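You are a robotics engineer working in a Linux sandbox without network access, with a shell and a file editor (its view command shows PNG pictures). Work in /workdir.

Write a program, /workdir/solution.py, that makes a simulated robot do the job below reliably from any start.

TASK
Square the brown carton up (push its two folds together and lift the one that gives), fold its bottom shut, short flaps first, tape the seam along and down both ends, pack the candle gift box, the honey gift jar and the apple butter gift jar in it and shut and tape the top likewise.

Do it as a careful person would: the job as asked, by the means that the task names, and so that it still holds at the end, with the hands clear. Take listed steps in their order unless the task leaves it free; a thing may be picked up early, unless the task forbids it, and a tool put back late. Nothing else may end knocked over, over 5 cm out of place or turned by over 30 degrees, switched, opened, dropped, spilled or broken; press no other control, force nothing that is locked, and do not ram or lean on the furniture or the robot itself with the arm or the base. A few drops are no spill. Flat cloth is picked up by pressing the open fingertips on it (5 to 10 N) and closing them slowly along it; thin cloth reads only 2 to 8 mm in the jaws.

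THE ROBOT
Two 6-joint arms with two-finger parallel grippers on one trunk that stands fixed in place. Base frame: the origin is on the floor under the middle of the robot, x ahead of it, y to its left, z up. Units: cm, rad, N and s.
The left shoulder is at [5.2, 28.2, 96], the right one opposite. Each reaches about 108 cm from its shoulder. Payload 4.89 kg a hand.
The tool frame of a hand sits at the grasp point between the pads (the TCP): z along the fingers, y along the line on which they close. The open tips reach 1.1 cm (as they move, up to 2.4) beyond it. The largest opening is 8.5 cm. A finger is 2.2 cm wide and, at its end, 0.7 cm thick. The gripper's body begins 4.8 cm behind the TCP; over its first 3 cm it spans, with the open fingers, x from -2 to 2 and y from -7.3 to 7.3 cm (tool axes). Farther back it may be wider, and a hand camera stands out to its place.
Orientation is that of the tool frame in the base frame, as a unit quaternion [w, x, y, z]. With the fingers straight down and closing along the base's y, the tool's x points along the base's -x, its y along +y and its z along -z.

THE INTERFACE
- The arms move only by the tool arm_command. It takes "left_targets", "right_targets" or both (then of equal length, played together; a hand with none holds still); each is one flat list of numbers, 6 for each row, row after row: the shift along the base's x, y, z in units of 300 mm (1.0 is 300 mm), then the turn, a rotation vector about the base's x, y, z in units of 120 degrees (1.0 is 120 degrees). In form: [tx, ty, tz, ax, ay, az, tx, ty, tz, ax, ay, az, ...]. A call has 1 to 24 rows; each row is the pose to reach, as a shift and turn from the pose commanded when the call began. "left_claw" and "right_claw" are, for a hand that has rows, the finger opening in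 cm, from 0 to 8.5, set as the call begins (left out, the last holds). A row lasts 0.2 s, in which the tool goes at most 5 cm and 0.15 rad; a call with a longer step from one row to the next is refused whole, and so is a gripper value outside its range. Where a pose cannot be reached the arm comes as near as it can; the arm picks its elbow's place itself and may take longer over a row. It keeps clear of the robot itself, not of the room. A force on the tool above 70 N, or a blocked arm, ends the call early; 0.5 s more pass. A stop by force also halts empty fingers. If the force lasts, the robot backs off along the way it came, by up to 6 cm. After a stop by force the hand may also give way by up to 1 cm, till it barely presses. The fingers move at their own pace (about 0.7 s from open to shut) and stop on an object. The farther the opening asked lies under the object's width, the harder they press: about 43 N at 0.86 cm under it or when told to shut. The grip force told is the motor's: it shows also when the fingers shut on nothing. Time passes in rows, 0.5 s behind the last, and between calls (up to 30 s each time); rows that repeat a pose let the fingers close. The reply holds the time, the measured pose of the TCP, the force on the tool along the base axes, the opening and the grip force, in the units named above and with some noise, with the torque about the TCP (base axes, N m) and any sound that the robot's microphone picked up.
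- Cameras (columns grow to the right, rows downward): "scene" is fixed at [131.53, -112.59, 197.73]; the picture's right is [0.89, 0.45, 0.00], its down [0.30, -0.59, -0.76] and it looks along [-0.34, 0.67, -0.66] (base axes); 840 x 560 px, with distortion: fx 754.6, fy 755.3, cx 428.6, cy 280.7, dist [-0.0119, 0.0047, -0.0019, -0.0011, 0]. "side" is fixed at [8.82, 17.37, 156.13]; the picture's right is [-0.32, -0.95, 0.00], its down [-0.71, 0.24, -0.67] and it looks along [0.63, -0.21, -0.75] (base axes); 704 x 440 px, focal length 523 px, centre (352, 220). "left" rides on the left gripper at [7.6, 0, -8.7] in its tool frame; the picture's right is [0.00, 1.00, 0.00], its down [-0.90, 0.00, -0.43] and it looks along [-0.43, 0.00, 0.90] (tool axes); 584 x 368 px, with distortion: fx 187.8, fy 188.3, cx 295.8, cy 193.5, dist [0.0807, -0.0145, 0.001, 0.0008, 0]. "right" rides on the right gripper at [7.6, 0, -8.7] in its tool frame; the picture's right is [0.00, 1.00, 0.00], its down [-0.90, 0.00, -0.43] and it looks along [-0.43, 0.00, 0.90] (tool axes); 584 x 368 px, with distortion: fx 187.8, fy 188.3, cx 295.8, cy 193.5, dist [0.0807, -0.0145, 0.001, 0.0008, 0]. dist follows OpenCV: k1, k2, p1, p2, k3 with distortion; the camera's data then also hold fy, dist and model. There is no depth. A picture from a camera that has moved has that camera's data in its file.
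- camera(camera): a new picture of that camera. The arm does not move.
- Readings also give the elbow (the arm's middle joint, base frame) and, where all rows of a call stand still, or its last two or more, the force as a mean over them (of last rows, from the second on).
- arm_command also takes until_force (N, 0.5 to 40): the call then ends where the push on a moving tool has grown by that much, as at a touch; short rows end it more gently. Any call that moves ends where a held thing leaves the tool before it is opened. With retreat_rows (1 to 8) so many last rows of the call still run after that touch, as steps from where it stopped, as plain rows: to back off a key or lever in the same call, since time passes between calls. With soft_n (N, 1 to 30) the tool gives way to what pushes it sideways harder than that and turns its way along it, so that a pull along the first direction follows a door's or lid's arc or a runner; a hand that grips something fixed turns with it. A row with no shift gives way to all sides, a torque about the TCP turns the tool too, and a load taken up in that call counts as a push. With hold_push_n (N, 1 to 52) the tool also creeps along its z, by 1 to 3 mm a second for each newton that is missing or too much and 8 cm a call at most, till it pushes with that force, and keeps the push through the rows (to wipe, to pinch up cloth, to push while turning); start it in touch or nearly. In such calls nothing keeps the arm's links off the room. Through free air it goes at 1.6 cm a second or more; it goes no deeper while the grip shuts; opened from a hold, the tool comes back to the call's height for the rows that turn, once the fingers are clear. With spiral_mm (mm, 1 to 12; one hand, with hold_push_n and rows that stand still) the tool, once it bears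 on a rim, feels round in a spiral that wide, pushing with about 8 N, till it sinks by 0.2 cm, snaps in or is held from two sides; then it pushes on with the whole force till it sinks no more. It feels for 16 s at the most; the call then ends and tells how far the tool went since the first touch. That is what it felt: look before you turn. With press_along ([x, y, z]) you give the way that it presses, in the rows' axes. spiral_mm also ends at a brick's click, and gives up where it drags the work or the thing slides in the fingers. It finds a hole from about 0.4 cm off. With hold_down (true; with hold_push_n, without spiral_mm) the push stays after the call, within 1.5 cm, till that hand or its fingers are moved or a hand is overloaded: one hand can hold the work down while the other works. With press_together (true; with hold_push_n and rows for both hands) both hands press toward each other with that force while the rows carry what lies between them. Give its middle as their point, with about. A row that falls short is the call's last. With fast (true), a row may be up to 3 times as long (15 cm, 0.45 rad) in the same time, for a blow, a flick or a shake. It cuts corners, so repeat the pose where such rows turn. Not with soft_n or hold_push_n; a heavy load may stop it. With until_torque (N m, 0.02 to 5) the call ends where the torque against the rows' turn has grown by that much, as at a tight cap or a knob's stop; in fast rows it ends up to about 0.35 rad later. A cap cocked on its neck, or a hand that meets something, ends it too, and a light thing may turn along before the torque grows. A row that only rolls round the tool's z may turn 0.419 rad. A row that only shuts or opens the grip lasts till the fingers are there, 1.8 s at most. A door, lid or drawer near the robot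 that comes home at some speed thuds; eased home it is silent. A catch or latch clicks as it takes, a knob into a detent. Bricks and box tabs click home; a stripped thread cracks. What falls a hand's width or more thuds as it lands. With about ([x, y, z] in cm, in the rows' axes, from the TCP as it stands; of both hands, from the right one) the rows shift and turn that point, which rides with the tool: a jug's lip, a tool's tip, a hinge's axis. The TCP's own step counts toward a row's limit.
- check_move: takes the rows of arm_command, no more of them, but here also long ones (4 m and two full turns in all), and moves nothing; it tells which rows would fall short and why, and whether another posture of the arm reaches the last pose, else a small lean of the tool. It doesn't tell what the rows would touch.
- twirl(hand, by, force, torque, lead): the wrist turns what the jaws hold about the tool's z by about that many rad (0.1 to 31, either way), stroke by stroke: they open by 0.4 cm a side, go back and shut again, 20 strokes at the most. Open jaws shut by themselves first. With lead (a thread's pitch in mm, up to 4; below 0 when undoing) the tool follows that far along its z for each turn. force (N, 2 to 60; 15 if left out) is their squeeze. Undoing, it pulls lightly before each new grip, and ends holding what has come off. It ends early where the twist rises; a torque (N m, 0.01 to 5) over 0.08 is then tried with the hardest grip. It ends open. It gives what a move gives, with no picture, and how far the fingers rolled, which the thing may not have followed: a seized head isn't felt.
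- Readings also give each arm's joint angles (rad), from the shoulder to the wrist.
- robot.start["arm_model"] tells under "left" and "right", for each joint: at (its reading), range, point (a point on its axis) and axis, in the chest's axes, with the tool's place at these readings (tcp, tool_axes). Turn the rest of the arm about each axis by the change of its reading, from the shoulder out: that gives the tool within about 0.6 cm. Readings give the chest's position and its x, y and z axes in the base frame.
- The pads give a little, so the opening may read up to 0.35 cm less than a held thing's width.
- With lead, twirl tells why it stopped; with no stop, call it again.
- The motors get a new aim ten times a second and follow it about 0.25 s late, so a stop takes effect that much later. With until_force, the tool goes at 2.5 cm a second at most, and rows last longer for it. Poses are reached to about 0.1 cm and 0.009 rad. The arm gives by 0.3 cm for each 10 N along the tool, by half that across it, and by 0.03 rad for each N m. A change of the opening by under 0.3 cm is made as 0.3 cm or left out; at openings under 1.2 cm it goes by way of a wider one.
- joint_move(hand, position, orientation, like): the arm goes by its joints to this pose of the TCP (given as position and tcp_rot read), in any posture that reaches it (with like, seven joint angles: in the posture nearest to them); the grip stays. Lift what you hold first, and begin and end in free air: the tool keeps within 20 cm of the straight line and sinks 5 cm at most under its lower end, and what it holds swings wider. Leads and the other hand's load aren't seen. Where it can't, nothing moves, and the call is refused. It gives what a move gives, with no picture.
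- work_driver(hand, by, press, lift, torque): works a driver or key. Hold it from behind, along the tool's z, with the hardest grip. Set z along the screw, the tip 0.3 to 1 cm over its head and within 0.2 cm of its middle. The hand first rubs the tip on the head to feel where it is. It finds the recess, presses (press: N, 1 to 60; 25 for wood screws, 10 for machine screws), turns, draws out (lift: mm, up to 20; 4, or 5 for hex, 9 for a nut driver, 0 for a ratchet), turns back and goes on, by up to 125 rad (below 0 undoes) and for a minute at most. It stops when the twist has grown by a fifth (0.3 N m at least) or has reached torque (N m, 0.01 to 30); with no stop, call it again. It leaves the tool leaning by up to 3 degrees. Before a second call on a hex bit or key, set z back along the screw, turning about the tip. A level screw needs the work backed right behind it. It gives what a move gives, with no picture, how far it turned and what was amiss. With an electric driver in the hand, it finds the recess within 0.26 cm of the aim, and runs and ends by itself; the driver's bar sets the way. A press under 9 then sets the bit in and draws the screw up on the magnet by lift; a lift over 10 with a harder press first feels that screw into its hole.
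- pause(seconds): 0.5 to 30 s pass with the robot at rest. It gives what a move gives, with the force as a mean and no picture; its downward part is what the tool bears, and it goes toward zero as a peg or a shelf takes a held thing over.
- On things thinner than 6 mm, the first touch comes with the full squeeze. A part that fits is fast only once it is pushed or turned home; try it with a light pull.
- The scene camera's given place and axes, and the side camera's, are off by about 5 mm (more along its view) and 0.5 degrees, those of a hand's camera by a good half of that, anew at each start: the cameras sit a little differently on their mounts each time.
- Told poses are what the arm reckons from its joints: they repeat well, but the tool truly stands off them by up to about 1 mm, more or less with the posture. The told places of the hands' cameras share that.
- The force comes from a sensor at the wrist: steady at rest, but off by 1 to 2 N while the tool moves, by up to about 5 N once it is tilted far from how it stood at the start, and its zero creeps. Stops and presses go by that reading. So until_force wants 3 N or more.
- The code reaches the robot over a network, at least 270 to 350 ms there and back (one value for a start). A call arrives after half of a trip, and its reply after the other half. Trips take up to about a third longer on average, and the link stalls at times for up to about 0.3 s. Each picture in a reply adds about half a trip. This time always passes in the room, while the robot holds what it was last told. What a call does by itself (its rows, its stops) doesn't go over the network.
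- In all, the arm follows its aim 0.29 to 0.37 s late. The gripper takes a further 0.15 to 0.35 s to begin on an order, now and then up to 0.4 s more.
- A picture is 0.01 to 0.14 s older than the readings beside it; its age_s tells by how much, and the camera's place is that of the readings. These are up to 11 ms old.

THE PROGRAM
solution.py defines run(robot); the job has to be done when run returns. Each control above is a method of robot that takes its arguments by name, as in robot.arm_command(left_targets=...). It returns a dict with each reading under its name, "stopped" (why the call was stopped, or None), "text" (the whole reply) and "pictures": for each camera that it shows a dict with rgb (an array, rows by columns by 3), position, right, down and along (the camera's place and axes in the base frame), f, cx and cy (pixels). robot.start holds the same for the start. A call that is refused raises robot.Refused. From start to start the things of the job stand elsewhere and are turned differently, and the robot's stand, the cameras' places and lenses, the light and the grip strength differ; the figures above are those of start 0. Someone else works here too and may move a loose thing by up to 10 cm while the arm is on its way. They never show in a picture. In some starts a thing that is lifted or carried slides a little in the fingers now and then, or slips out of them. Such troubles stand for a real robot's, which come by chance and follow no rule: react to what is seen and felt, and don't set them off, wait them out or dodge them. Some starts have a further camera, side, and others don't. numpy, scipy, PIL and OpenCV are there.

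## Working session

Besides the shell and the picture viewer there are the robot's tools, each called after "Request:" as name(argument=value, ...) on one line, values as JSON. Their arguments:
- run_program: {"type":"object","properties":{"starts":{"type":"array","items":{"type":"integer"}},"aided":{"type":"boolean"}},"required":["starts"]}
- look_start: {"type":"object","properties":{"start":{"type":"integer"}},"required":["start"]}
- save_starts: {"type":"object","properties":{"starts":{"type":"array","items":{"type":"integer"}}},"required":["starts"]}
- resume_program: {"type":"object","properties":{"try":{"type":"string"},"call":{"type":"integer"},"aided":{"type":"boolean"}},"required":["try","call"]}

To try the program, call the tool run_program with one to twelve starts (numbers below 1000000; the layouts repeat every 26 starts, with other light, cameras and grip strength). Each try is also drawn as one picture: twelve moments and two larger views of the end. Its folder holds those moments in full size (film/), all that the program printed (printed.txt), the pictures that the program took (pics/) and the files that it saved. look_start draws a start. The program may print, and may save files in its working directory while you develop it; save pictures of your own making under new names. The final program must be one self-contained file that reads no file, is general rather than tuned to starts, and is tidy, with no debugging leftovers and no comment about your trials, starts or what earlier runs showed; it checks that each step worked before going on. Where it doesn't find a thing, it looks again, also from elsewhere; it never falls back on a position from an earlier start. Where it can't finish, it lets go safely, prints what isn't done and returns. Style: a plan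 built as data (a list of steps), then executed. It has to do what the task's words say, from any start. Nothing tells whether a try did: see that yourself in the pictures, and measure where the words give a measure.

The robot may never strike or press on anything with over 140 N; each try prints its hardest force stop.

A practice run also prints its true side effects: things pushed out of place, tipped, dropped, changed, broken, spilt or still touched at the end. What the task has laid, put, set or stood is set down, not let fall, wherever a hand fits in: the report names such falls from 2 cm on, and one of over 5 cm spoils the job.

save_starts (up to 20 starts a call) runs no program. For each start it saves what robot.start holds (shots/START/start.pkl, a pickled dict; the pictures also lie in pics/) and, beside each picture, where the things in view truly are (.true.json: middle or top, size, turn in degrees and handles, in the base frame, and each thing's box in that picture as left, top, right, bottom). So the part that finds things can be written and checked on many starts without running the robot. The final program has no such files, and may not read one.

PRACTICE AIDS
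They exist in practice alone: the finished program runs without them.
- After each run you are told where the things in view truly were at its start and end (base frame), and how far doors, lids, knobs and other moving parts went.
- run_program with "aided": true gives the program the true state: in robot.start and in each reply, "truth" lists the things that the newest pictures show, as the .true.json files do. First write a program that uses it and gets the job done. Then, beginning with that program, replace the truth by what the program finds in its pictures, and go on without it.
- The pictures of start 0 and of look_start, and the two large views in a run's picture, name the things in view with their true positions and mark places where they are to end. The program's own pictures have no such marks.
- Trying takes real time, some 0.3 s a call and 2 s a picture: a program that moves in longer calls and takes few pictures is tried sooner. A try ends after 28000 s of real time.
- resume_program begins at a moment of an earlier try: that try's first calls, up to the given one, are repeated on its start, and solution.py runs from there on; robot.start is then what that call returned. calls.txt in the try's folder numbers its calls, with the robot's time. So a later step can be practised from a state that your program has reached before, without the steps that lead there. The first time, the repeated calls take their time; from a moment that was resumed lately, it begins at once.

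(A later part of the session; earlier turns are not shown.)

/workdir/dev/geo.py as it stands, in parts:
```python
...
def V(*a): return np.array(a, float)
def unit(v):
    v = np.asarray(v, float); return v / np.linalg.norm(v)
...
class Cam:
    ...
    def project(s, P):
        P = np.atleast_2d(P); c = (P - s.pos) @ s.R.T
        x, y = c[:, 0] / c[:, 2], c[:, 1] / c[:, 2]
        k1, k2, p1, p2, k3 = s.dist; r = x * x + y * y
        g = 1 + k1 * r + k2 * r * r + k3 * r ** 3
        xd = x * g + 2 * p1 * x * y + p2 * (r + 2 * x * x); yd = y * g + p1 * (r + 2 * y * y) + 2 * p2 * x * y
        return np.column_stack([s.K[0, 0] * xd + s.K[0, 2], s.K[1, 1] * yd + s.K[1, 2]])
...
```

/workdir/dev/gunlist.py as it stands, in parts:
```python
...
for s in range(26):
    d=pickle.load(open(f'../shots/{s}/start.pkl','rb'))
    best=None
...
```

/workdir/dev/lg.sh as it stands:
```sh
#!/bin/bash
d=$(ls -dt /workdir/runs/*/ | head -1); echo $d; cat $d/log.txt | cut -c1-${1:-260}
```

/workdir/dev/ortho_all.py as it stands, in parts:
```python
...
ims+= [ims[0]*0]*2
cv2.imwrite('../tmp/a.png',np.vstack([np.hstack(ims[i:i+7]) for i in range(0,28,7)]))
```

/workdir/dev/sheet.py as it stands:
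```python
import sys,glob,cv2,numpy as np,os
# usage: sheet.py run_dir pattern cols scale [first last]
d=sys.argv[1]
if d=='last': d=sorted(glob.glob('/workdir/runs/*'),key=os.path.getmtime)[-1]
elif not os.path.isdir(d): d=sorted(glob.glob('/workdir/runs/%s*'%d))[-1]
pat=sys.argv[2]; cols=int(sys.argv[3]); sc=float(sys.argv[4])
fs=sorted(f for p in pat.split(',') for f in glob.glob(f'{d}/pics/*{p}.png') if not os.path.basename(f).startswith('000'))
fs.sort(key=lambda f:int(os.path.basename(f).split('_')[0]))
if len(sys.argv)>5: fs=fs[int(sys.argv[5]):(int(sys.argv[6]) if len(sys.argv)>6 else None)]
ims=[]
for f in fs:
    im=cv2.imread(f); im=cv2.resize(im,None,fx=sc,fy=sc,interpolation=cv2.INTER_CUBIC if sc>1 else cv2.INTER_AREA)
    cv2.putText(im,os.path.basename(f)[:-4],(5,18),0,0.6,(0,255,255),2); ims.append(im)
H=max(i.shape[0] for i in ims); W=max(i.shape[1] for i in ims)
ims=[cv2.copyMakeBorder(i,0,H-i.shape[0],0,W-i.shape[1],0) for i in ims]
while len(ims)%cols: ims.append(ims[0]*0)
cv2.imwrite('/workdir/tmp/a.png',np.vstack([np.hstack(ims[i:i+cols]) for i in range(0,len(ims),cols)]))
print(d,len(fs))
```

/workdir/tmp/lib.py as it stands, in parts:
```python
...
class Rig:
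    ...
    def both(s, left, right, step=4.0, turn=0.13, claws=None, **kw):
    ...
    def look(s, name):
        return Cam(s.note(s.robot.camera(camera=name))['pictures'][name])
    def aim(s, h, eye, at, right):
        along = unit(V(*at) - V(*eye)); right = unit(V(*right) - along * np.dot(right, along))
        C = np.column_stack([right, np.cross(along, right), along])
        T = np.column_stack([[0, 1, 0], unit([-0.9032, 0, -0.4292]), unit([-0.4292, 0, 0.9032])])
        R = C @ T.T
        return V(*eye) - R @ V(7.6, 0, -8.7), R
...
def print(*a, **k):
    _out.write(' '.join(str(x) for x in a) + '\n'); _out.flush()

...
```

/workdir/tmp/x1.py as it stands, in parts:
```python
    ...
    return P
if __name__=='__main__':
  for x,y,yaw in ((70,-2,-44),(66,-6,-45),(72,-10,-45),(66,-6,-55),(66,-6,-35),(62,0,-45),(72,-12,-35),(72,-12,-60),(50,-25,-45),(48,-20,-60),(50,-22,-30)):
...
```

Request:
run_program(starts=[9], aided=true)

```text
start 9: the program ran to its end; ended at 68 s after 34 calls; force stops 0; side effects: none; picture: runs/048_start9/film.png
truly, at the start (base frame, cm): brown carton middle [70.9, -8.2, 74.2], turned -29.0 degrees; candle gift box middle [86.1, 10.3, 75.6], turned -159.0 degrees; brown carton inside top [68.5, -12.6, 81.8], turned -29.0 degrees; honey gift jar middle [64.2, 12.8, 77.0], turned -163.0 degrees; apple butter gift jar middle [54.4, 17.3, 77.0], turned -157.0 degrees; brown carton back bottom flap middle [79.5, -23.6, 75.1], turned to 0.0 degrees (shut 90.0, open 0.0); brown carton front bottom flap middle [66.4, -16.5, 74.2], turned to 0.0 degrees (shut 90.0, open 0.0); brown carton left bottom flap middle [63.5, -14.4, 74.8], turned to 0.0 degrees (shut 90.0, open 0.0); brown carton right bottom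 flap middle [82.8, -25.0, 74.4], turned to -0.0 degrees (shut 90.0, open 0.0); brown carton left top flap middle [72.1, 1.4, 74.8], turned to 0.0 degrees (shut 90.0, open 0.0); brown carton front top flap middle [75.4, 0.0, 74.2], turned to 0.0 degrees (shut 90.0, open 0.0); brown carton back wall middle [84.0, -15.4, 75.1], turned to 178.0 degrees (shut 90.0, open 0.0); brown carton left wall middle [67.8, -6.5, 74.8], turned to 2.0 degrees (shut 90.0, open 0.0); brown carton right wall middle [87.1, -17.1, 74.4], turned to 2.0 degrees (shut 90.0, open 0.0)
truly, at the end (base frame, cm): brown carton middle [70.9, -8.2, 74.2], turned -29.0 degrees; candle gift box middle [86.1, 10.3, 75.6], turned -159.0 degrees; brown carton inside top [68.5, -12.6, 81.8], turned -29.0 degrees; honey gift jar middle [64.2, 12.8, 77.0], turned -163.0 degrees; apple butter gift jar middle [54.4, 17.3, 77.0], turned -157.0 degrees; red tape gun middle [106.4, -35.7, 76.9], turned 7.0 degrees; brown carton right bottom flap middle [82.8, -25.0, 74.4], turned to -0.0 degrees (shut 90.0, open 0.0); brown carton back bottom flap middle [79.5, -23.6, 75.1], turned to 0.0 degrees (shut 90.0, open 0.0); brown carton right wall middle [87.1, -17.1, 74.4], turned to 2.0 degrees (shut 90.0, open 0.0); brown carton back wall middle [84.0, -15.4, 75.1], turned to 178.0 degrees (shut 90.0, open 0.0); brown carton back top flap middle [88.5, -7.2, 75.1], turned to 0.0 degrees (shut 90.0, open 0.0); brown carton left top flap middle [72.1, 1.4, 74.8], turned to 0.0 degrees (shut 90.0, open 0.0); brown carton front top flap middle [75.4, 0.0, 74.2], turned to 0.0 degrees (shut 90.0, open 0.0); brown carton left wall middle [67.8, -6.5, 74.8], turned to 2.0 degrees (shut 90.0, open 0.0); brown carton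 front bottom flap middle [66.4, -16.5, 74.2], turned to 0.0 degrees (shut 90.0, open 0.0)
truly, parts that move: brown carton back bottom flap turns from 90 (shut) to 0 (open) degrees: 0 at the start, 0 to 0 on the way, 0 at the end; brown carton front bottom flap turns from 90 (shut) to 0 (open) degrees: 0 at the start, 0 to 0 on the way, 0 at the end; brown carton left bottom flap turns from 90 (shut) to 0 (open) degrees: 0 at the start, 0 to 0 on the way, 0 at the end; brown carton right bottom flap turns from 90 (shut) to 0 (open) degrees: -0 at the start, -0 to -0 on the way, -0 at the end; brown carton left top flap turns from 90 (shut) to 0 (open) degrees: 0 at the start, 0 to 0 on the way, 0 at the end; brown carton front top flap turns from 90 (shut) to 0 (open) degrees: 0 at the start, 0 to 0 on the way, 0 at the end; brown carton back wall turns from 90 (shut) to 0 (open) degrees: 178 at the start, 178 to 178 on the way, 178 at the end; brown carton left wall turns from 90 (shut) to 0 (open) degrees: 2 at the start, 2 to 2 on the way, 2 at the end
```

```bash
cd /workdir/dev; ./lg.sh 250; python3 sheet.py last right 3 0.9
```

```text
/workdir/runs/048_start9/
   chk look r q[-0.1  1.2  0.   1.4  1.6 -0.1] reach -3.1 low 22.6
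   !! ['right hand out of reach, approached as far as the arm can: row 11 (row 11: joint 3 at its end (1 is at the shoulder); short by 1.1 cm and 0.0 rad)']
[116.29256717 -42.55738367  76.9       ] {'name': 'red tape gun', 'centre': [117.5, -33.1, 76.9], 'size': [30.7, 12.5, 5.8], 'yaw': 70.0, 'tilt': 0, 'foot_top_z': [74.0, 79.8], 'handles': [[115.9, -42.5, 76.9]]}
(0.4506857489287944, 0, 59)
   chk press r q[-0.2  1.6  0.3  2.9  1.4  3. ] reach 1.1 low 4.0
 t=12.7  | r p 112.5 -47.3 8.0 e0.1 F 0.3 -2.0 0.3 w0.0
 t=16.2 STOP  row 11 (right hand): the force on the tool changed  | r p 112.5 -47.4 5.8 e0.0 F 0.2 -2.7 2.7 w0.0
 t=17.4  | r p 112.5 -47.4 5.7 e0.3 F -0.2 -3.8 6.6 w0.0
0 t=19.8  | r p 109.7 -46.3 5.7 e0.3 F 2.4 -2.2 6.6 w0.0
1 t=21.8  | r p 107.0 -45.2 5.7 e0.3 F 2.8 -2.2 6.1 w0.0
2 t=23.7  | r p 104.1 -44.2 5.7 e0.3 F 3.2 -1.4 6.0 w0.0
3 t=25.7  | r p 101.4 -43.2 5.6 e0.3 F 3.4 -1.2 7.0 w0.0
[108.20411009 -41.77107673  76.9       ] {'name': 'red tape gun', 'centre': [116.4, -36.9, 76.9], 'size': [30.7, 12.5, 5.8], 'yaw': 18.0, 'tilt': 0, 'foot_top_z': [74.0, 79.8], 'handles': [[108.1, -41.5, 76.9]]}
(2.8, 0, 20)
   chk press r q[-0.2  1.2  0.6  2.2  1.5  3. ] reach 3.7 low 10.0
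 t=44.9  | r p 102.6 -43.2 8.7 e0.2 F 0.2 -0.9 -0.4 w0.0
 t=48.7 STOP  row 13 (right hand): the force on the tool changed  | r p 102.7 -43.3 6.1 e0.0 F 0.4 -0.4 1.9 w0.0
 t=49.8  | r p 102.6 -43.3 6.0 e0.3 F -1.4 -0.5 7.4 w0.0
0 t=52.2  | r p 99.9 -42.2 6.0 e0.4 F 3.6 -0.5 6.5 w0.0
1 t=54.2  | r p 97.1 -41.1 6.0 e0.3 F 3.6 -1.7 7.2 w0.0
2 t=56.2  | r p 94.3 -40.2 6.0 e0.3 F 3.2 -1.9 6.7 w0.0
3 t=58.1  | r p 91.5 -39.1 6.0 e0.4 F 3.4 -1.0 7.7 w0.0
{'name': 'red tape gun', 'centre': [106.4, -35.7, 76.9], 'size': [30.7, 12.5, 5.8], 'yaw': 7.0, 'tilt': 0, 'foot_top_z': [74.0, 79.8], 'handles': [[97.3, -38.6, 76.9]]}
/workdir/runs/048_start9 9
```

View /workdir/tmp/a.png

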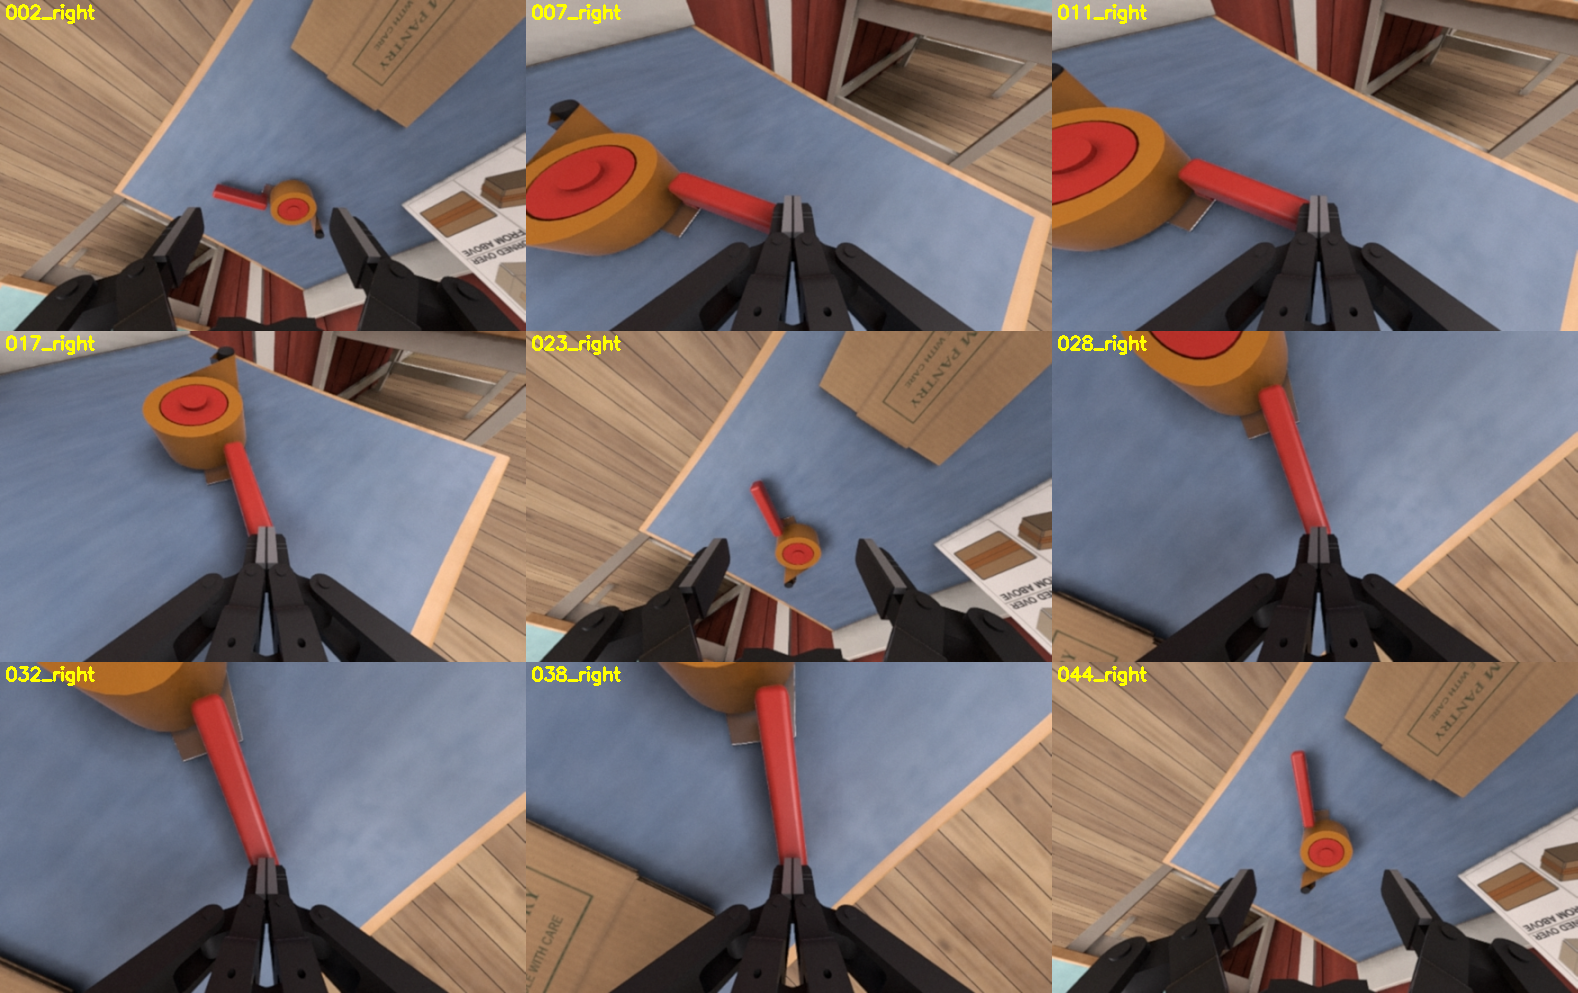

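```bash
cd /workdir/dev
cat > col.py <<'E'
from geo import *
import pickle, json
import matplotlib; matplotlib.use('Agg'); import matplotlib.pyplot as plt
def table_colour(rgb):
    a = rgb[::4, ::4].reshape(-1, 3).astype(float) + 4
    k = np.log(a[:, 2] / a[:, 0]); m = (k > 0.08) & (a[:, 1] > 35) & (a[:,1] < 215)
    return np.median(a[m], axis=0) if m.sum() > 200 else None
S = {}; tabs = []
for s in range(26):
    d = pickle.load(open(f'../shots/{s}/start.pkl', 'rb'))
    for c, p in d['pictures'].items():
        cam = Cam(p); t = table_colour(cam.rgb)
        if t is None: print(s, c, 'none'); continue
        tabs.append((s, c, t))
        for k in json.load(open(f'../shots/{s}/pics/000_{c}.true.json'))['things']:
            n = k['name']
            if 'yaw' not in k or 'centre' not in k: continue
            a = math.radians(k['yaw']); u = V(math.cos(a), math.sin(a), 0); v = np.cross(V(0, 0, 1), u); C = V(*k['centre'])
            r = np.random.rand(30, 2) * 2 - 1
            sets = []
            if n == 'brown carton': sets = [('carton', C + (7.5 + 16 * r[:, :1]) * u + 11 * r[:, 1:] * v + V(0, 0, 1))]
            if 'jar' in n:
                e = unit((cam.pos - C) * V(1, 1, 0))
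                sets = [(n[:5] + ' lid', C + 1.5 * r[:, :1] * u + 1.5 * r[:, 1:] * v + V(0, 0, 3))]
                if (cam.pos - C)[2] < 2.5 * np.hypot(*(cam.pos - C)[:2]): sets.append((n[:5] + ' side', C + e * 2.5 + np.cross(e, V(0, 0, 1)) * 1.5 * r[:, :1] + V(0, 0, 1) * (2 * r[:, 1:] - 0.5)))
            if 'candle' in n: sets = [('candle', C + 5.7 * r[:, :1] * u + 2.2 * r[:, 1:] * v + V(0, 0, 1.6))]
            if 'gun' in n:
                o = C - 9.3 * u - 2.1 * v
                sets = [('handle', o + 5 * r[:, :1] * u + V(0, 0, 1.5)), ('disc', o + 12.7 * u + 2.9 * v + 2.2 * (r[:, :1] * u + r[:, 1:] * v) + V(0, 0, 2.4)), ('roll', o + 12.7 * u + 2.9 * v + 4.8 * (np.cos(r[:, :1] * 3) * u + np.sin(r[:, :1] * 3) * v) + V(0, 0, 2.4))]
            for name, P in sets:
                uv = np.round(cam.project(P)).astype(int); H, W = cam.rgb.shape[:2]
                ok = (uv[:, 0] >= 0) & (uv[:, 0] < W) & (uv[:, 1] >= 0) & (uv[:, 1] < H)
                S.setdefault(name, []).append((cam.rgb[uv[ok, 1], uv[ok, 0]] + 4.0) / t)
        a = cam.rgb[::23, ::23].reshape(-1, 3) + 4.0
        S.setdefault('all', []).append(a / t)
T = np.array([t for _, _, t in tabs]); print(T.mean(0), T.min(0), T.max(0))
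fig, ax = plt.subplots(3, 4, figsize=(18, 12))
nom = T.mean(0)
for x, (n, L) in zip(ax.ravel(), S.items()):
    a = np.vstack(L); a = a[np.random.permutation(len(a))[:12000]]
    x.scatter(np.log(a[:, 0] / a[:, 1]), np.log(a[:, 2] / a[:, 1]), c=np.clip(a * nom / 255, 0, 1), s=3); x.set_title(n); x.set_xlim(-0.8, 2.2); x.set_ylim(-2.4, 0.5); x.grid()
x = ax.ravel()[-1]; x.scatter(np.log(T[:, 0] / T[:, 1]), np.log(T[:, 2] / T[:, 1]), c=T / 255); x.grid()
plt.tight_layout(); plt.savefig('../tmp/a.png', dpi=85)
E
python3 col.py
```

```text
Traceback (most recent call last):
  File "/workdir/dev/col.py", line 3, in <module>
    import matplotlib; matplotlib.use('Agg'); import matplotlib.pyplot as plt
    ^^^^^^^^^^^^^^^^^
ModuleNotFoundError: No module named 'matplotlib'
```

View /workdir/tmp/a.png

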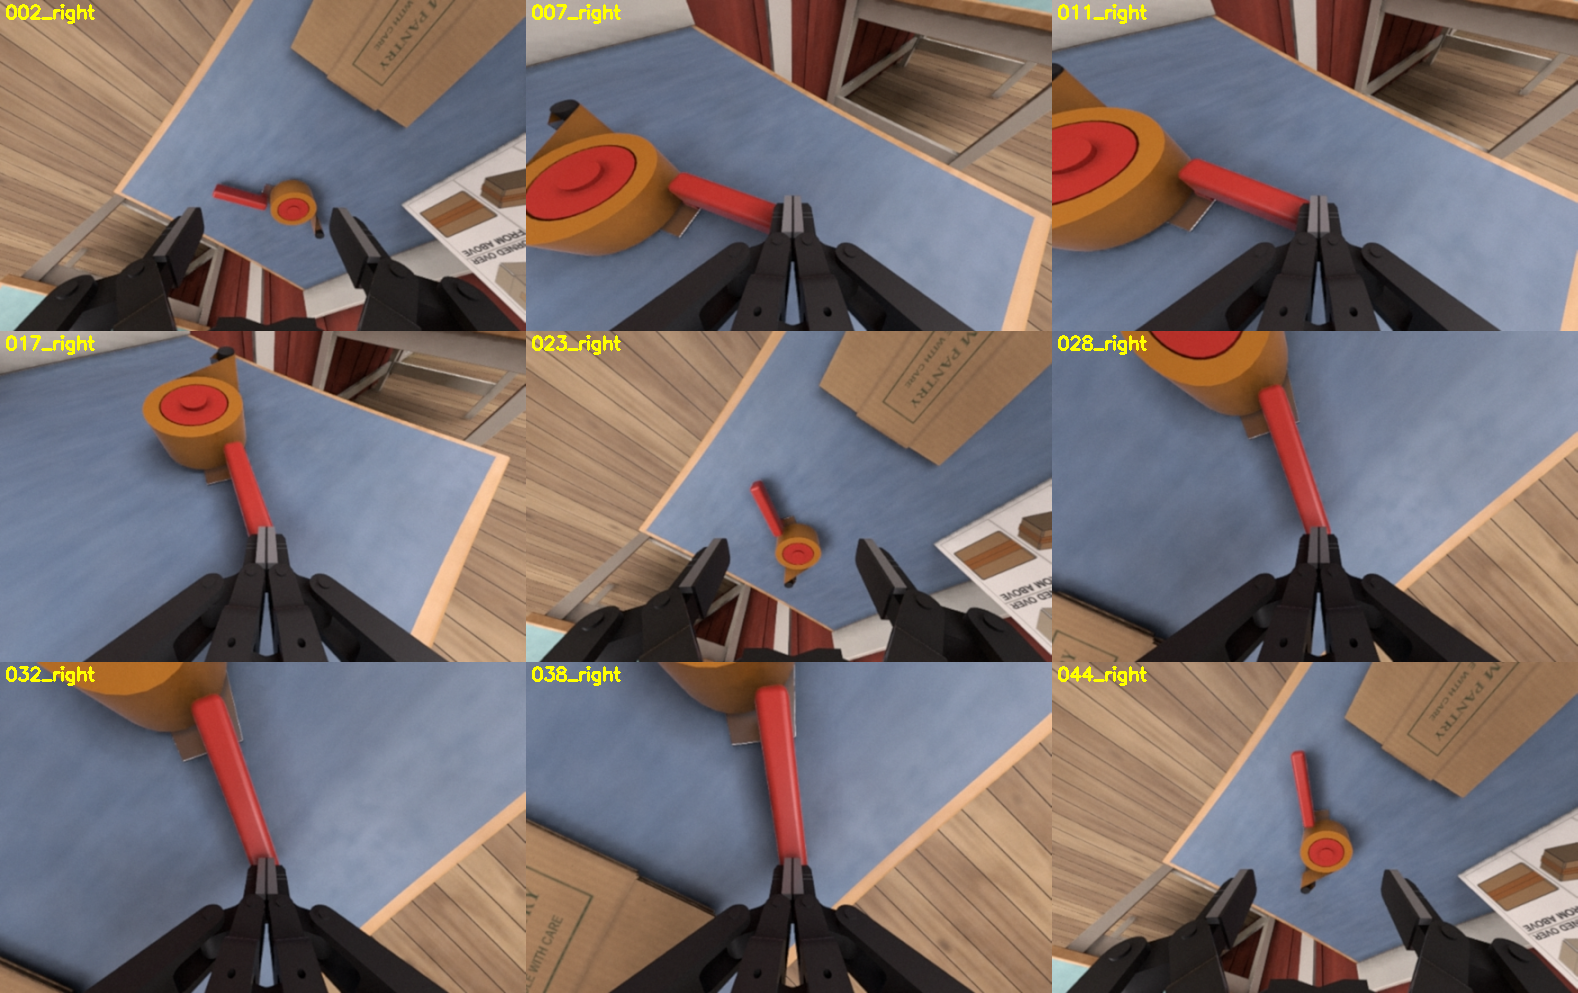

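```bash
cd /workdir/dev; python3 - <<'E'
s=open('col.py').read()
s=s.replace("import matplotlib; matplotlib.use('Agg'); import matplotlib.pyplot as plt\n","")
s=s[:s.index('fig, ax')]+'''
nom = T.mean(0); ims = []
def panel(a, col, name):
    im = np.full((380, 420, 3), 235, np.uint8)
    X = lambda x: int((x + 0.8) * 150); Y = lambda y: int((0.6 - y) * 140)
    for k in np.arange(-2.5, 2.6, 0.5):
        cv2.line(im, (X(k), 0), (X(k), 380), (120,) * 3 if k == 0 else (200,) * 3); cv2.line(im, (0, Y(k)), (420, Y(k)), (120,) * 3 if k == 0 else (200,) * 3)
    for p, c in zip(a, col): cv2.circle(im, (X(math.log(p[0] / p[1])), Y(math.log(p[2] / p[1]))), 1, [int(x) for x in np.clip(c[::-1], 0, 255)], -1)
    cv2.putText(im, name, (5, 370), 0, 0.6, (0, 0, 0), 1); return im
for n, L in S.items():
    a = np.vstack(L); a = a[np.random.permutation(len(a))[:20000]] * nom
    ims.append(panel(a, a, n))
ims.append(panel(T, T, 'table medians'))
while len(ims) % 4: ims.append(ims[0] * 0)
cv2.imwrite('../tmp/a.png', np.vstack([np.hstack(ims[i:i + 4]) for i in range(0, len(ims), 4)]))
'''
open('col.py','w').write(s)
E
python3 col.py
```

```text
[103.375      114.47115385 135.32692308] [ 87.  96. 111.] [147. 164. 195.]
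```

View /workdir/tmp/a.png

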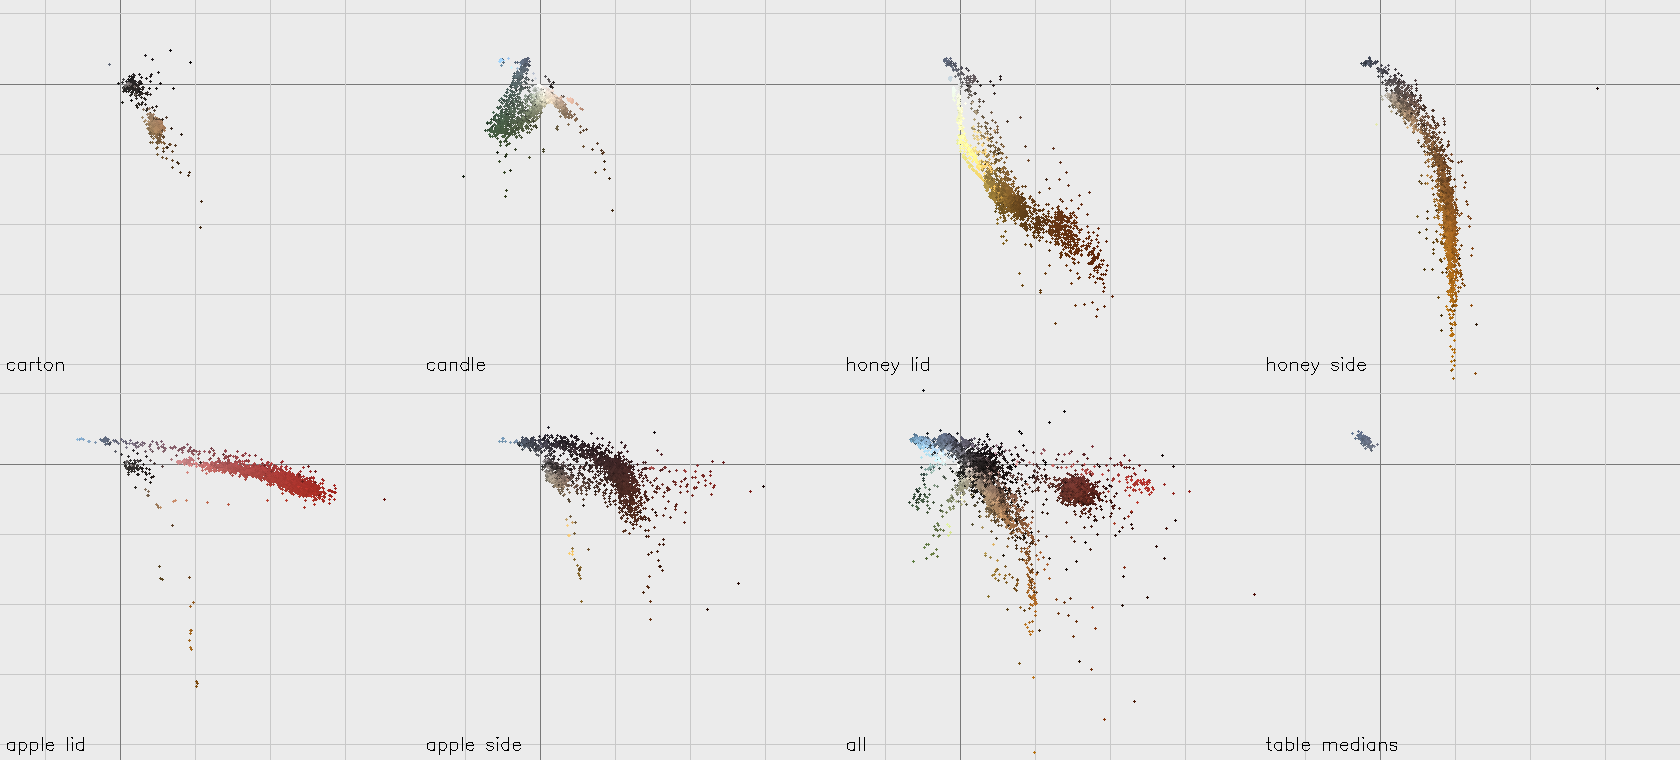

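```bash
cd /workdir/dev; cat > tab.py <<'E'
from geo import *
import json,sys,glob
UP=V(0,0,1)
def load(f):
    p=json.load(open(f[:-4]+'.json')); p['rgb']=cv2.imread(f); return Cam(p)
def patch(cam,o,ex,ey,nx,ny,res):
    X,Y=np.meshgrid(np.arange(-nx,nx,res),np.arange(ny[1],ny[0],-res))
    uv=cam.project(o+X.reshape(-1,1)*ex+Y.reshape(-1,1)*ey).astype(np.float32)
    return cv2.remap(cam.rgb,uv[:,0].reshape(X.shape),uv[:,1].reshape(X.shape),cv2.INTER_CUBIC)
if __name__=='__main__':
  O=V(69.55,-2.1,74); a=math.radians(-46); u=V(math.cos(a),math.sin(a),0); v=np.cross(UP,u)
  ims=[]
  for f,s in (('../runs/041_start18/pics/230_left.png',-1),('../runs/041_start18/pics/231_right.png',1),('../runs/041_start18/pics/229_scene.png',1)):
    im=patch(load(f),O+s*11.35*u,v,UP,10,(-2,14),0.04)
    for z in range(0,12,1): cv2.line(im,(0,int((14-z)/0.04)),(25 if z%5 else 60,int((14-z)/0.04)),(0,255,255))
    ims.append(im)
  cv2.imwrite('../tmp/a.png',np.hstack(ims))
E
cat ../runs/041_start18/pics/230_left.json | cut -c1-400; python3 tab.py
```

```text
{"position": [44.65, 23.33, 112.59], "right": [0.7034, 0.7108, -0.0027], "down": [0.6419, -0.6336, 0.4319], "along": [0.3052, -0.3056, -0.9019], "f": 187.8, "cx": 295.8, "cy": 193.5, "fy": 188.3, "dist": [0.0807, -0.0145, 0.001, 0.0008, 0], "model": "radial", "age_s": 0.035}
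```

View /workdir/tmp/a.png

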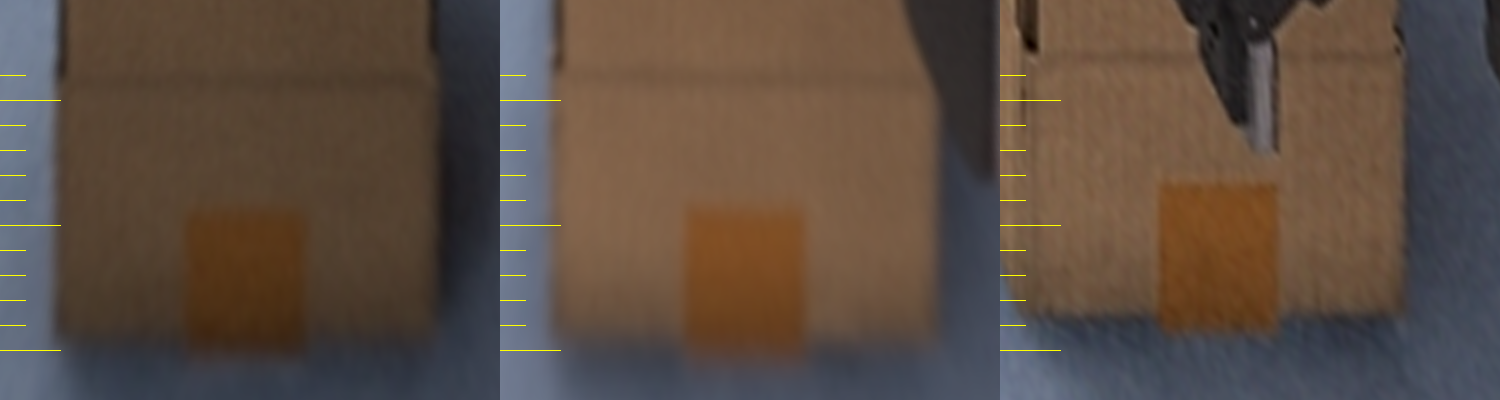

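```bash
mkdir -p /workdir/src; cd /workdir/src; cat > 1_base.py <<'E'
"""Makes up a flat carton, tapes its bottom, packs three gifts in it and tapes its top.

Lengths are in cm and forces in N. Angles are in degrees, but for joint angles and the size of rows (rad).
"""
import itertools
import math
import re
from collections import namedtuple
from functools import partial

import cv2
import numpy as np
from scipy.spatial.transform import Rotation

HANDS = ('left', 'right')
UP = np.array([0.0, 0.0, 1.0])
TABLE = 74.0

# The carton: half its inside length and width, the height of its walls, the length of its flaps, its board.
HALF_LENGTH, HALF_WIDTH, WALL, FLAP, BOARD = 11.0, 7.5, 11.1, 7.5, 0.35
HALF_TUBE = WALL / 2 + FLAP
END = HALF_LENGTH + BOARD
SIDE = HALF_WIDTH + BOARD


class Trouble(Exception):
    """Something did not work; the step may be tried again."""


class Slipped(Trouble):
    """What a hand held has moved in its fingers or left them."""


# ---------------------------------------------------------------- geometry

Pose = namedtuple('Pose', 'p R')


def vec(*parts):
    return np.array(parts, float)


def norm(v):
    return float(np.linalg.norm(v))


def unit(v):
    return v / norm(v)


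def cos(angle):
    return math.cos(math.radians(angle))


def sin(angle):
    return math.sin(math.radians(angle))


def wrap(angle, period=360.0):
    return (angle + period / 2) % period - period / 2


def heading(yaw):
    return vec(cos(yaw), sin(yaw), 0)


def bearing(v):
    return math.degrees(math.atan2(v[1], v[0]))


def cross(a, b):
    return vec(a[1] * b[2] - a[2] * b[1], a[2] * b[0] - a[0] * b[2], a[0] * b[1] - a[1] * b[0])


def spin(axis, angle):
    return Rotation.from_rotvec(axis * math.radians(angle)).as_matrix()


def twist(before, after):
    """The rotation vector that takes one orientation to the other."""
    return Rotation.from_matrix(after @ before.T).as_rotvec()


def frame(z, x):
    """The orientation with this z axis and its x axis as near to x as can be."""
    z = unit(z)
    x = unit(x - z * (x @ z))
    return np.column_stack([x, cross(z, x), z])


def moved(pose, shift):
    return Pose(pose.p + shift, pose.R)


def lifted(poses, height):
    return {hand: moved(pose, UP * height) for hand, pose in poses.items()}


def ramp(value, low, high):
    return np.clip((value - low) / (high - low), 0, 1)


class Spot:
    """A place on the table with a heading: u runs along it, v to its left."""

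    def __init__(self, x, y, yaw=0.0):
        self.p, self.yaw = vec(x, y, TABLE), yaw
        self.u, self.v = heading(yaw), heading(yaw + 90)
        self.axes = np.array([self.u, self.v, UP])

    def at(self, u=0.0, v=0.0, z=0.0):
        return self.p + vec(u, v, z) @ self.axes

    def world(self, points):
        return self.p + np.asarray(points) @ self.axes

    def local(self, points):
        return (points - self.p) @ self.axes.T

    def step(self, u=0.0, v=0.0, yaw=0.0):
        return Spot(*self.at(u, v)[:2], self.yaw + yaw)

    def toward(self, other, share):
        return Spot(*(self.p + (other.p - self.p) * share)[:2], self.yaw + wrap(other.yaw - self.yaw) * share)

    def near(self, other, distance, angle=180.0):
        return norm(other.p - self.p) <= distance and abs(wrap(other.yaw - self.yaw)) <= angle


E
cat > 2_arms.py <<'E'
# ---------------------------------------------------------------- a model of the arms

SHOULDER = vec(6, -42, 96)
UPPER_ARM, FOREARM, WRIST_ASIDE, WRIST_AHEAD, TOOL = 42.5, 39.2, 13.4, 10.0, 24.2
JOINT_RANGE = np.array([[-2.96, 2.96], [-1.65, 1.95], [-1.0, 2.86], [-1.15, 4.76], [0.15, 2.96], [-3.05, 3.05]])
MIRROR = {'right': np.eye(3), 'left': np.diag([1.0, -1.0, 1.0])}
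EYE = vec(7.6, 0, -8.7)
HAND_BALLS = np.array([(0, 0, -25.7, 4.5), (0, 0, -20, 4.3), (0, 0, -15, 4.0), (0, 0, -11, 4.0), (7.8, 0, -9.5, 2.6),
                       (-4, 0, -10, 2.6), (0, 4.5, -5.5, 2.6), (0, -4.5, -5.5, 2.6), (0, 3, 0, 2.0), (0, -3, 0, 2.0)])


def tip_reach(opening):
    """How far the fingertips stand beyond the TCP."""
    return float(np.interp(opening, [0, 3, 5, 7, 8.5], [2.4, 2.3, 2.05, 1.6, 1.1]))


def touching(point, normal, R, opening):
    """The pose in which the fingertips just touch a surface at this point."""
    facing = R.T @ normal
    clear = 1.1 * abs(facing[0]) + (opening / 2 + 0.7) * abs(facing[1])
    return Pose(point - R[:, 2] * tip_reach(opening) + normal * clear, R)


def joints(hand, pose):
    """The joint angles for a pose (the left arm as the right one's mirror image) and the room left, in cm."""
    mirror = MIRROR[hand]
    x, z = mirror @ pose.R[:, 0], mirror @ pose.R[:, 2]
    wrist = mirror @ pose.p - TOOL * z - SHOULDER
    pan = math.atan2(wrist[1], wrist[0]) - math.asin(min(1.0, WRIST_ASIDE / math.hypot(wrist[0], wrist[1])))
    ahead, aside = vec(math.cos(pan), math.sin(pan), 0), vec(-math.sin(pan), math.cos(pan), 0)
    pitch = math.atan2(-(z @ ahead), -z[2])
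    link = ahead * math.cos(pitch) - UP * math.sin(pitch)
    out, high = (wrist - WRIST_AHEAD * link) @ ahead, wrist[2] - WRIST_AHEAD * link[2]
    span = math.hypot(out, high)
    elbow = math.acos(max(-1.0, min(1.0, (span ** 2 - UPPER_ARM ** 2 - FOREARM ** 2) / (2 * UPPER_ARM * FOREARM))))
    lift = math.atan2(out, high) - math.atan2(FOREARM * math.sin(elbow), UPPER_ARM + FOREARM * math.cos(elbow))
    q = vec(pan, lift, elbow, (lift + elbow - pitch + 1.33) % math.tau - 1.33,
            math.acos(max(-1.0, min(1.0, z @ aside))), math.atan2(cross(x, link) @ z, -link @ x))
    to_limit = min((q - JOINT_RANGE[:, 0]).min(), (JOINT_RANGE[:, 1] - q).min())
    return q, min(UPPER_ARM + FOREARM - span, 25 * to_limit)


def room(hand, *poses):
    return min(joints(hand, pose)[1] for pose in poses)


def body(hand, q, load=()):
    """The tool's pose at these joint angles, and balls (x, y, z, radius) that cover the arm, hand and load."""
    ahead, aside = vec(math.cos(q[0]), math.sin(q[0]), 0), vec(-math.sin(q[0]), math.cos(q[0]), 0)
    pitch = q[1] + q[2] - q[3]
    link = ahead * math.cos(pitch) - UP * math.sin(pitch)
    elbow = SHOULDER + UPPER_ARM * (ahead * math.sin(q[1]) + UP * math.cos(q[1]))
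    wrist = elbow + FOREARM * (ahead * math.sin(q[1] + q[2]) + UP * math.cos(q[1] + q[2]))
    z = aside * math.cos(q[4]) - math.sin(q[4]) * (ahead * math.sin(pitch) + UP * math.cos(pitch))
    x = -link * math.cos(q[5]) - cross(z, link) * math.sin(q[5])
    mirror = MIRROR[hand]
    pose = Pose(mirror @ (wrist + WRIST_AHEAD * link + WRIST_ASIDE * aside + TOOL * z), frame(mirror @ z, mirror @ x))
    arm = [(*(SHOULDER + (elbow - SHOULDER) * k + 13.8 * aside), 6.2) for k in (0.5, 0.75, 1.0)]
    arm += [(*(elbow + k * aside), 6.2) for k in (0, 6)]
    arm += [(*(elbow + (wrist - elbow) * k + 0.7 * aside), 4.5) for k in (0.2, 0.36, 0.52, 0.68, 0.84)]
    arm += [(*(wrist + k * aside), 4.5) for k in (-1.5, 4, 9)]
    arm += [(*(wrist + WRIST_ASIDE * aside + k * link), 4.5) for k in (-1.5, 4)]
    arm, tool = np.array(arm), np.array([*HAND_BALLS, *load])
    arm[:, :3] = arm[:, :3] @ mirror
    tool[:, :3] = pose.p + tool[:, :3] @ pose.R.T
    return pose, np.vstack([arm, tool])


def arm_gap(one, other):
    """The room between two arms' balls, beyond what the robot keeps free by itself."""
    distance = np.linalg.norm(one[:, None, :3] - other[None, :, :3], axis=2)
    return float((distance - one[:, None, 3] - other[None, :, 3]).min()) - 3.0


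def within_reach(hand, pose):
    """The pose, drawn in toward the shoulder as far as is needed to reach it."""
    inward = unit((MIRROR[hand] @ SHOULDER - pose.p) * vec(1, 1, 0))
    for distance in range(0, 40, 2):
        if joints(hand, moved(pose, inward * distance))[0][2] > 0.35:
            break
    return moved(pose, inward * distance)


def outward(hand, point):
    """The level direction in which this arm points when it reaches for the point."""
    offset = MIRROR[hand] @ point - SHOULDER
    return MIRROR[hand] @ heading(bearing(offset) - math.degrees(math.asin(min(1.0, WRIST_ASIDE / norm(offset[:2])))))


def leaning(direction, tilt):
    """Fingers down but tilted toward a direction, with the camera on the opposite side."""
    return frame(direction * sin(tilt) - UP * cos(tilt), -direction * cos(tilt) - UP * sin(tilt))


def overlook(hand, point, distance):
    """A pose from which the hand's camera sees the point from above, clear of the fingers."""
    direction = outward(hand, point)
    for tilt in range(0, 51, 5):
        R = leaning(direction, tilt)
        pose = Pose(point - (R[:, 2] - 0.1 * R[:, 0]) * distance - R @ EYE, R)
        if room(hand, pose) > 2:
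            break
    return within_reach(hand, pose)


# ---------------------------------------------------------------- moving the arms

def between(start, goal, count):
    turn = twist(start.R, goal.R)
    return [Pose(start.p + (goal.p - start.p) * k / count, Rotation.from_rotvec(turn * k / count).as_matrix() @ start.R)
            for k in range(1, count + 1)]


def rows_needed(start, goal, step, turn):
    return max(1, math.ceil(norm(goal.p - start.p) / step - 1e-6), math.ceil(norm(twist(start.R, goal.R)) / turn - 1e-6))


class Arms:
    """Both arms, with the poses that they were last told to take."""

    def __init__(self, robot, bench):
        self.robot, self.bench, self.reply = robot, bench, robot.start
        self.aim = {hand: self.pose(hand) for hand in HANDS}
        self.load = {hand: () for hand in HANDS}
        self.heard = ''

    def pose(self, hand):
        w, x, y, z = self.reply[hand + '_tcp_rot']
        return Pose(vec(*self.reply[hand + '_position']), Rotation.from_quat([x, y, z, w]).as_matrix())

    def force(self, hand):
        return vec(*self.reply[hand + '_contact_force'])

    def opening(self, hand):
        return self.reply[hand + '_grip_width']

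    def take_reply(self, reply):
        self.reply = reply
        self.heard += ' '.join(re.findall(r'heard:.*', reply['text']))
        for hand in HANDS:
            if len(self.load[hand]) and self.opening(hand) < 1.2:
                self.load[hand] = ()
                self.aim[hand] = self.pose(hand)
                raise Slipped(f'the {hand} hand lost what it held')

    def wait(self, seconds):
        self.take_reply(self.robot.pause(seconds=seconds))

    def play(self, paths, claws=None, until=None):
        """Plays rows of poses, as many for each hand. Tells whether a touch of `until` newtons ended them."""
        count, done = len(next(iter(paths.values()))), 0
        extras = {hand + '_claw': float(opening) for hand, opening in (claws or {}).items()}
        while done < count:
            call = dict(extras, until_force=until) if until else dict(extras)
            for hand, path in paths.items():
                start = self.aim[hand]
                call[hand + '_targets'] = [float(x) for pose in path[done:done + 24]
                                           for x in (*(pose.p - start.p) / 30, *twist(start.R, pose.R) * 3 / math.tau)]
            try:
                reply = self.robot.arm_command(**call)
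            except self.robot.Refused as refusal:
                raise Trouble(f'a move was refused: {refusal}')
            self.reply, extras = reply, {}
            stopped, short = reply['stopped'], 'out of reach' in reply['text']
            for hand, path in paths.items():
                self.aim[hand] = self.pose(hand) if stopped or short else path[done:done + 24][-1]
            self.take_reply(reply)
            if stopped and until and 'force on the tool changed' in stopped:
                return True
            if stopped and 'left the tool' not in stopped:
                raise Trouble(f'an arm was stopped: {stopped}')
            if stopped:
                done += max(int(re.search(r'row (\d+)', stopped)[1]) - 1, 0)
            else:
                done += 24
                if short and any(norm(self.aim[hand].p - path[:done][-1].p) > 0.7 for hand, path in paths.items()):
                    raise Trouble('a pose was out of reach')
        return False

    def move(self, *stations, step=3.0, turn=0.12, claws=None, until=None):
        """Goes on straight lines through stations, each of which gives a pose for one hand or for both."""
        last = {hand: self.aim[hand] for hand in stations[0]}
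        paths = {hand: [] for hand in last}
        for station in stations:
            count = max(rows_needed(last[hand], station[hand], step, turn) for hand in last)
            for hand in last:
                paths[hand] += between(last[hand], station[hand], count)
            last = station
        return self.play(paths, claws, until)

    def shift(self, hand, by, **options):
        return self.move({hand: moved(self.aim[hand], by)}, **options)

    def feel(self, hand, by, force=4.0):
        """Goes slowly until the hand touches something, and tells where that was."""
        if not self.shift(hand, by, step=0.3, until=force):
            raise Trouble(f'the {hand} hand did not meet what it felt for')
        return self.aim[hand].p

    def approach(self, *stations):
        """Goes where nothing should be in the way, and stops if something is."""
        if self.move(*stations, step=0.5, turn=0.04, until=7.0):
            raise Trouble('a hand met something on its way')

    def grip(self, hand, opening):
        self.play({hand: [self.aim[hand]] * 3}, {hand: opening})
        return self.opening(hand)

    def route(self, goals, level, order):
        """Joint angles, row by row, that lead to the goals by way of the given height."""
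        now = {hand: joints(hand, self.aim[hand])[0] for hand in HANDS}
        legs = {}
        for hand, goal in goals.items():
            high = [within_reach(hand, moved(pose, UP * (level - pose.p[2]))) if pose.p[2] < level else pose
                    for pose in (self.aim[hand], goal)]
            legs[hand] = [joints(hand, pose)[0] for pose in (*high, goal)]
        steps = [(0, HANDS)] + [(1, hands) for hands in order] + [(2, HANDS)]
        rows = []
        for leg, hands in steps:
            target = {hand: legs[hand][leg] if hand in hands and hand in goals else now[hand] for hand in HANDS}
            count = math.ceil(max(np.abs((target[hand] - now[hand]) * (3, 2.5, 1.5, 1, 1, 0.8)).max() for hand in HANDS) / 0.1)
            rows += [{hand: now[hand] + (target[hand] - now[hand]) * k / count for hand in HANDS} for k in range(1, count + 1)]
            now = target
        return rows

    def clearance(self, row, hands):
        balls = {hand: body(hand, row[hand], self.load[hand])[1] for hand in HANDS}
        return min(arm_gap(*balls.values()), *(self.bench.headroom(balls[hand]) for hand in hands))

    def travel(self, goals, claws=None):
        """Takes one hand or both to poses in free air, round the other arm and over what is on the table."""
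        if min(room(hand, goal) for hand, goal in goals.items()) < 0:
            raise Trouble('a pose is out of reach')
        for hand in goals:
            self.aim[hand] = self.pose(hand)
        ends = [{hand: joints(hand, poses.get(hand, self.aim[hand]))[0] for hand in HANDS} for poses in ({}, goals)]
        wanted = min(3.0, *(self.clearance(row, goals) - 0.3 for row in ends))
        orders = [[HANDS], [['left'], ['right']], [['right'], ['left']]] if len(goals) == 2 else [[HANDS]]
        best = -math.inf, None
        for level, order in itertools.product((0, 14, 22, 30, 38, 46), orders):
            rows = self.route(goals, TABLE + level, order)
            clear = min((self.clearance(row, goals) for row in rows[::2]), default=wanted)
            best = max(best, (clear, rows), key=lambda choice: choice[0])
            if clear >= wanted:
                break
        if best[0] < min(wanted, 0.0) - 2.0:
            raise Trouble('there is no free way for the arms')
        self.move(*({hand: body(hand, row[hand])[0] for hand in goals} for row in best[1][:-1]), goals,
                  step=4.5, turn=0.14, claws=claws)


E
```

```text
(no output)
```

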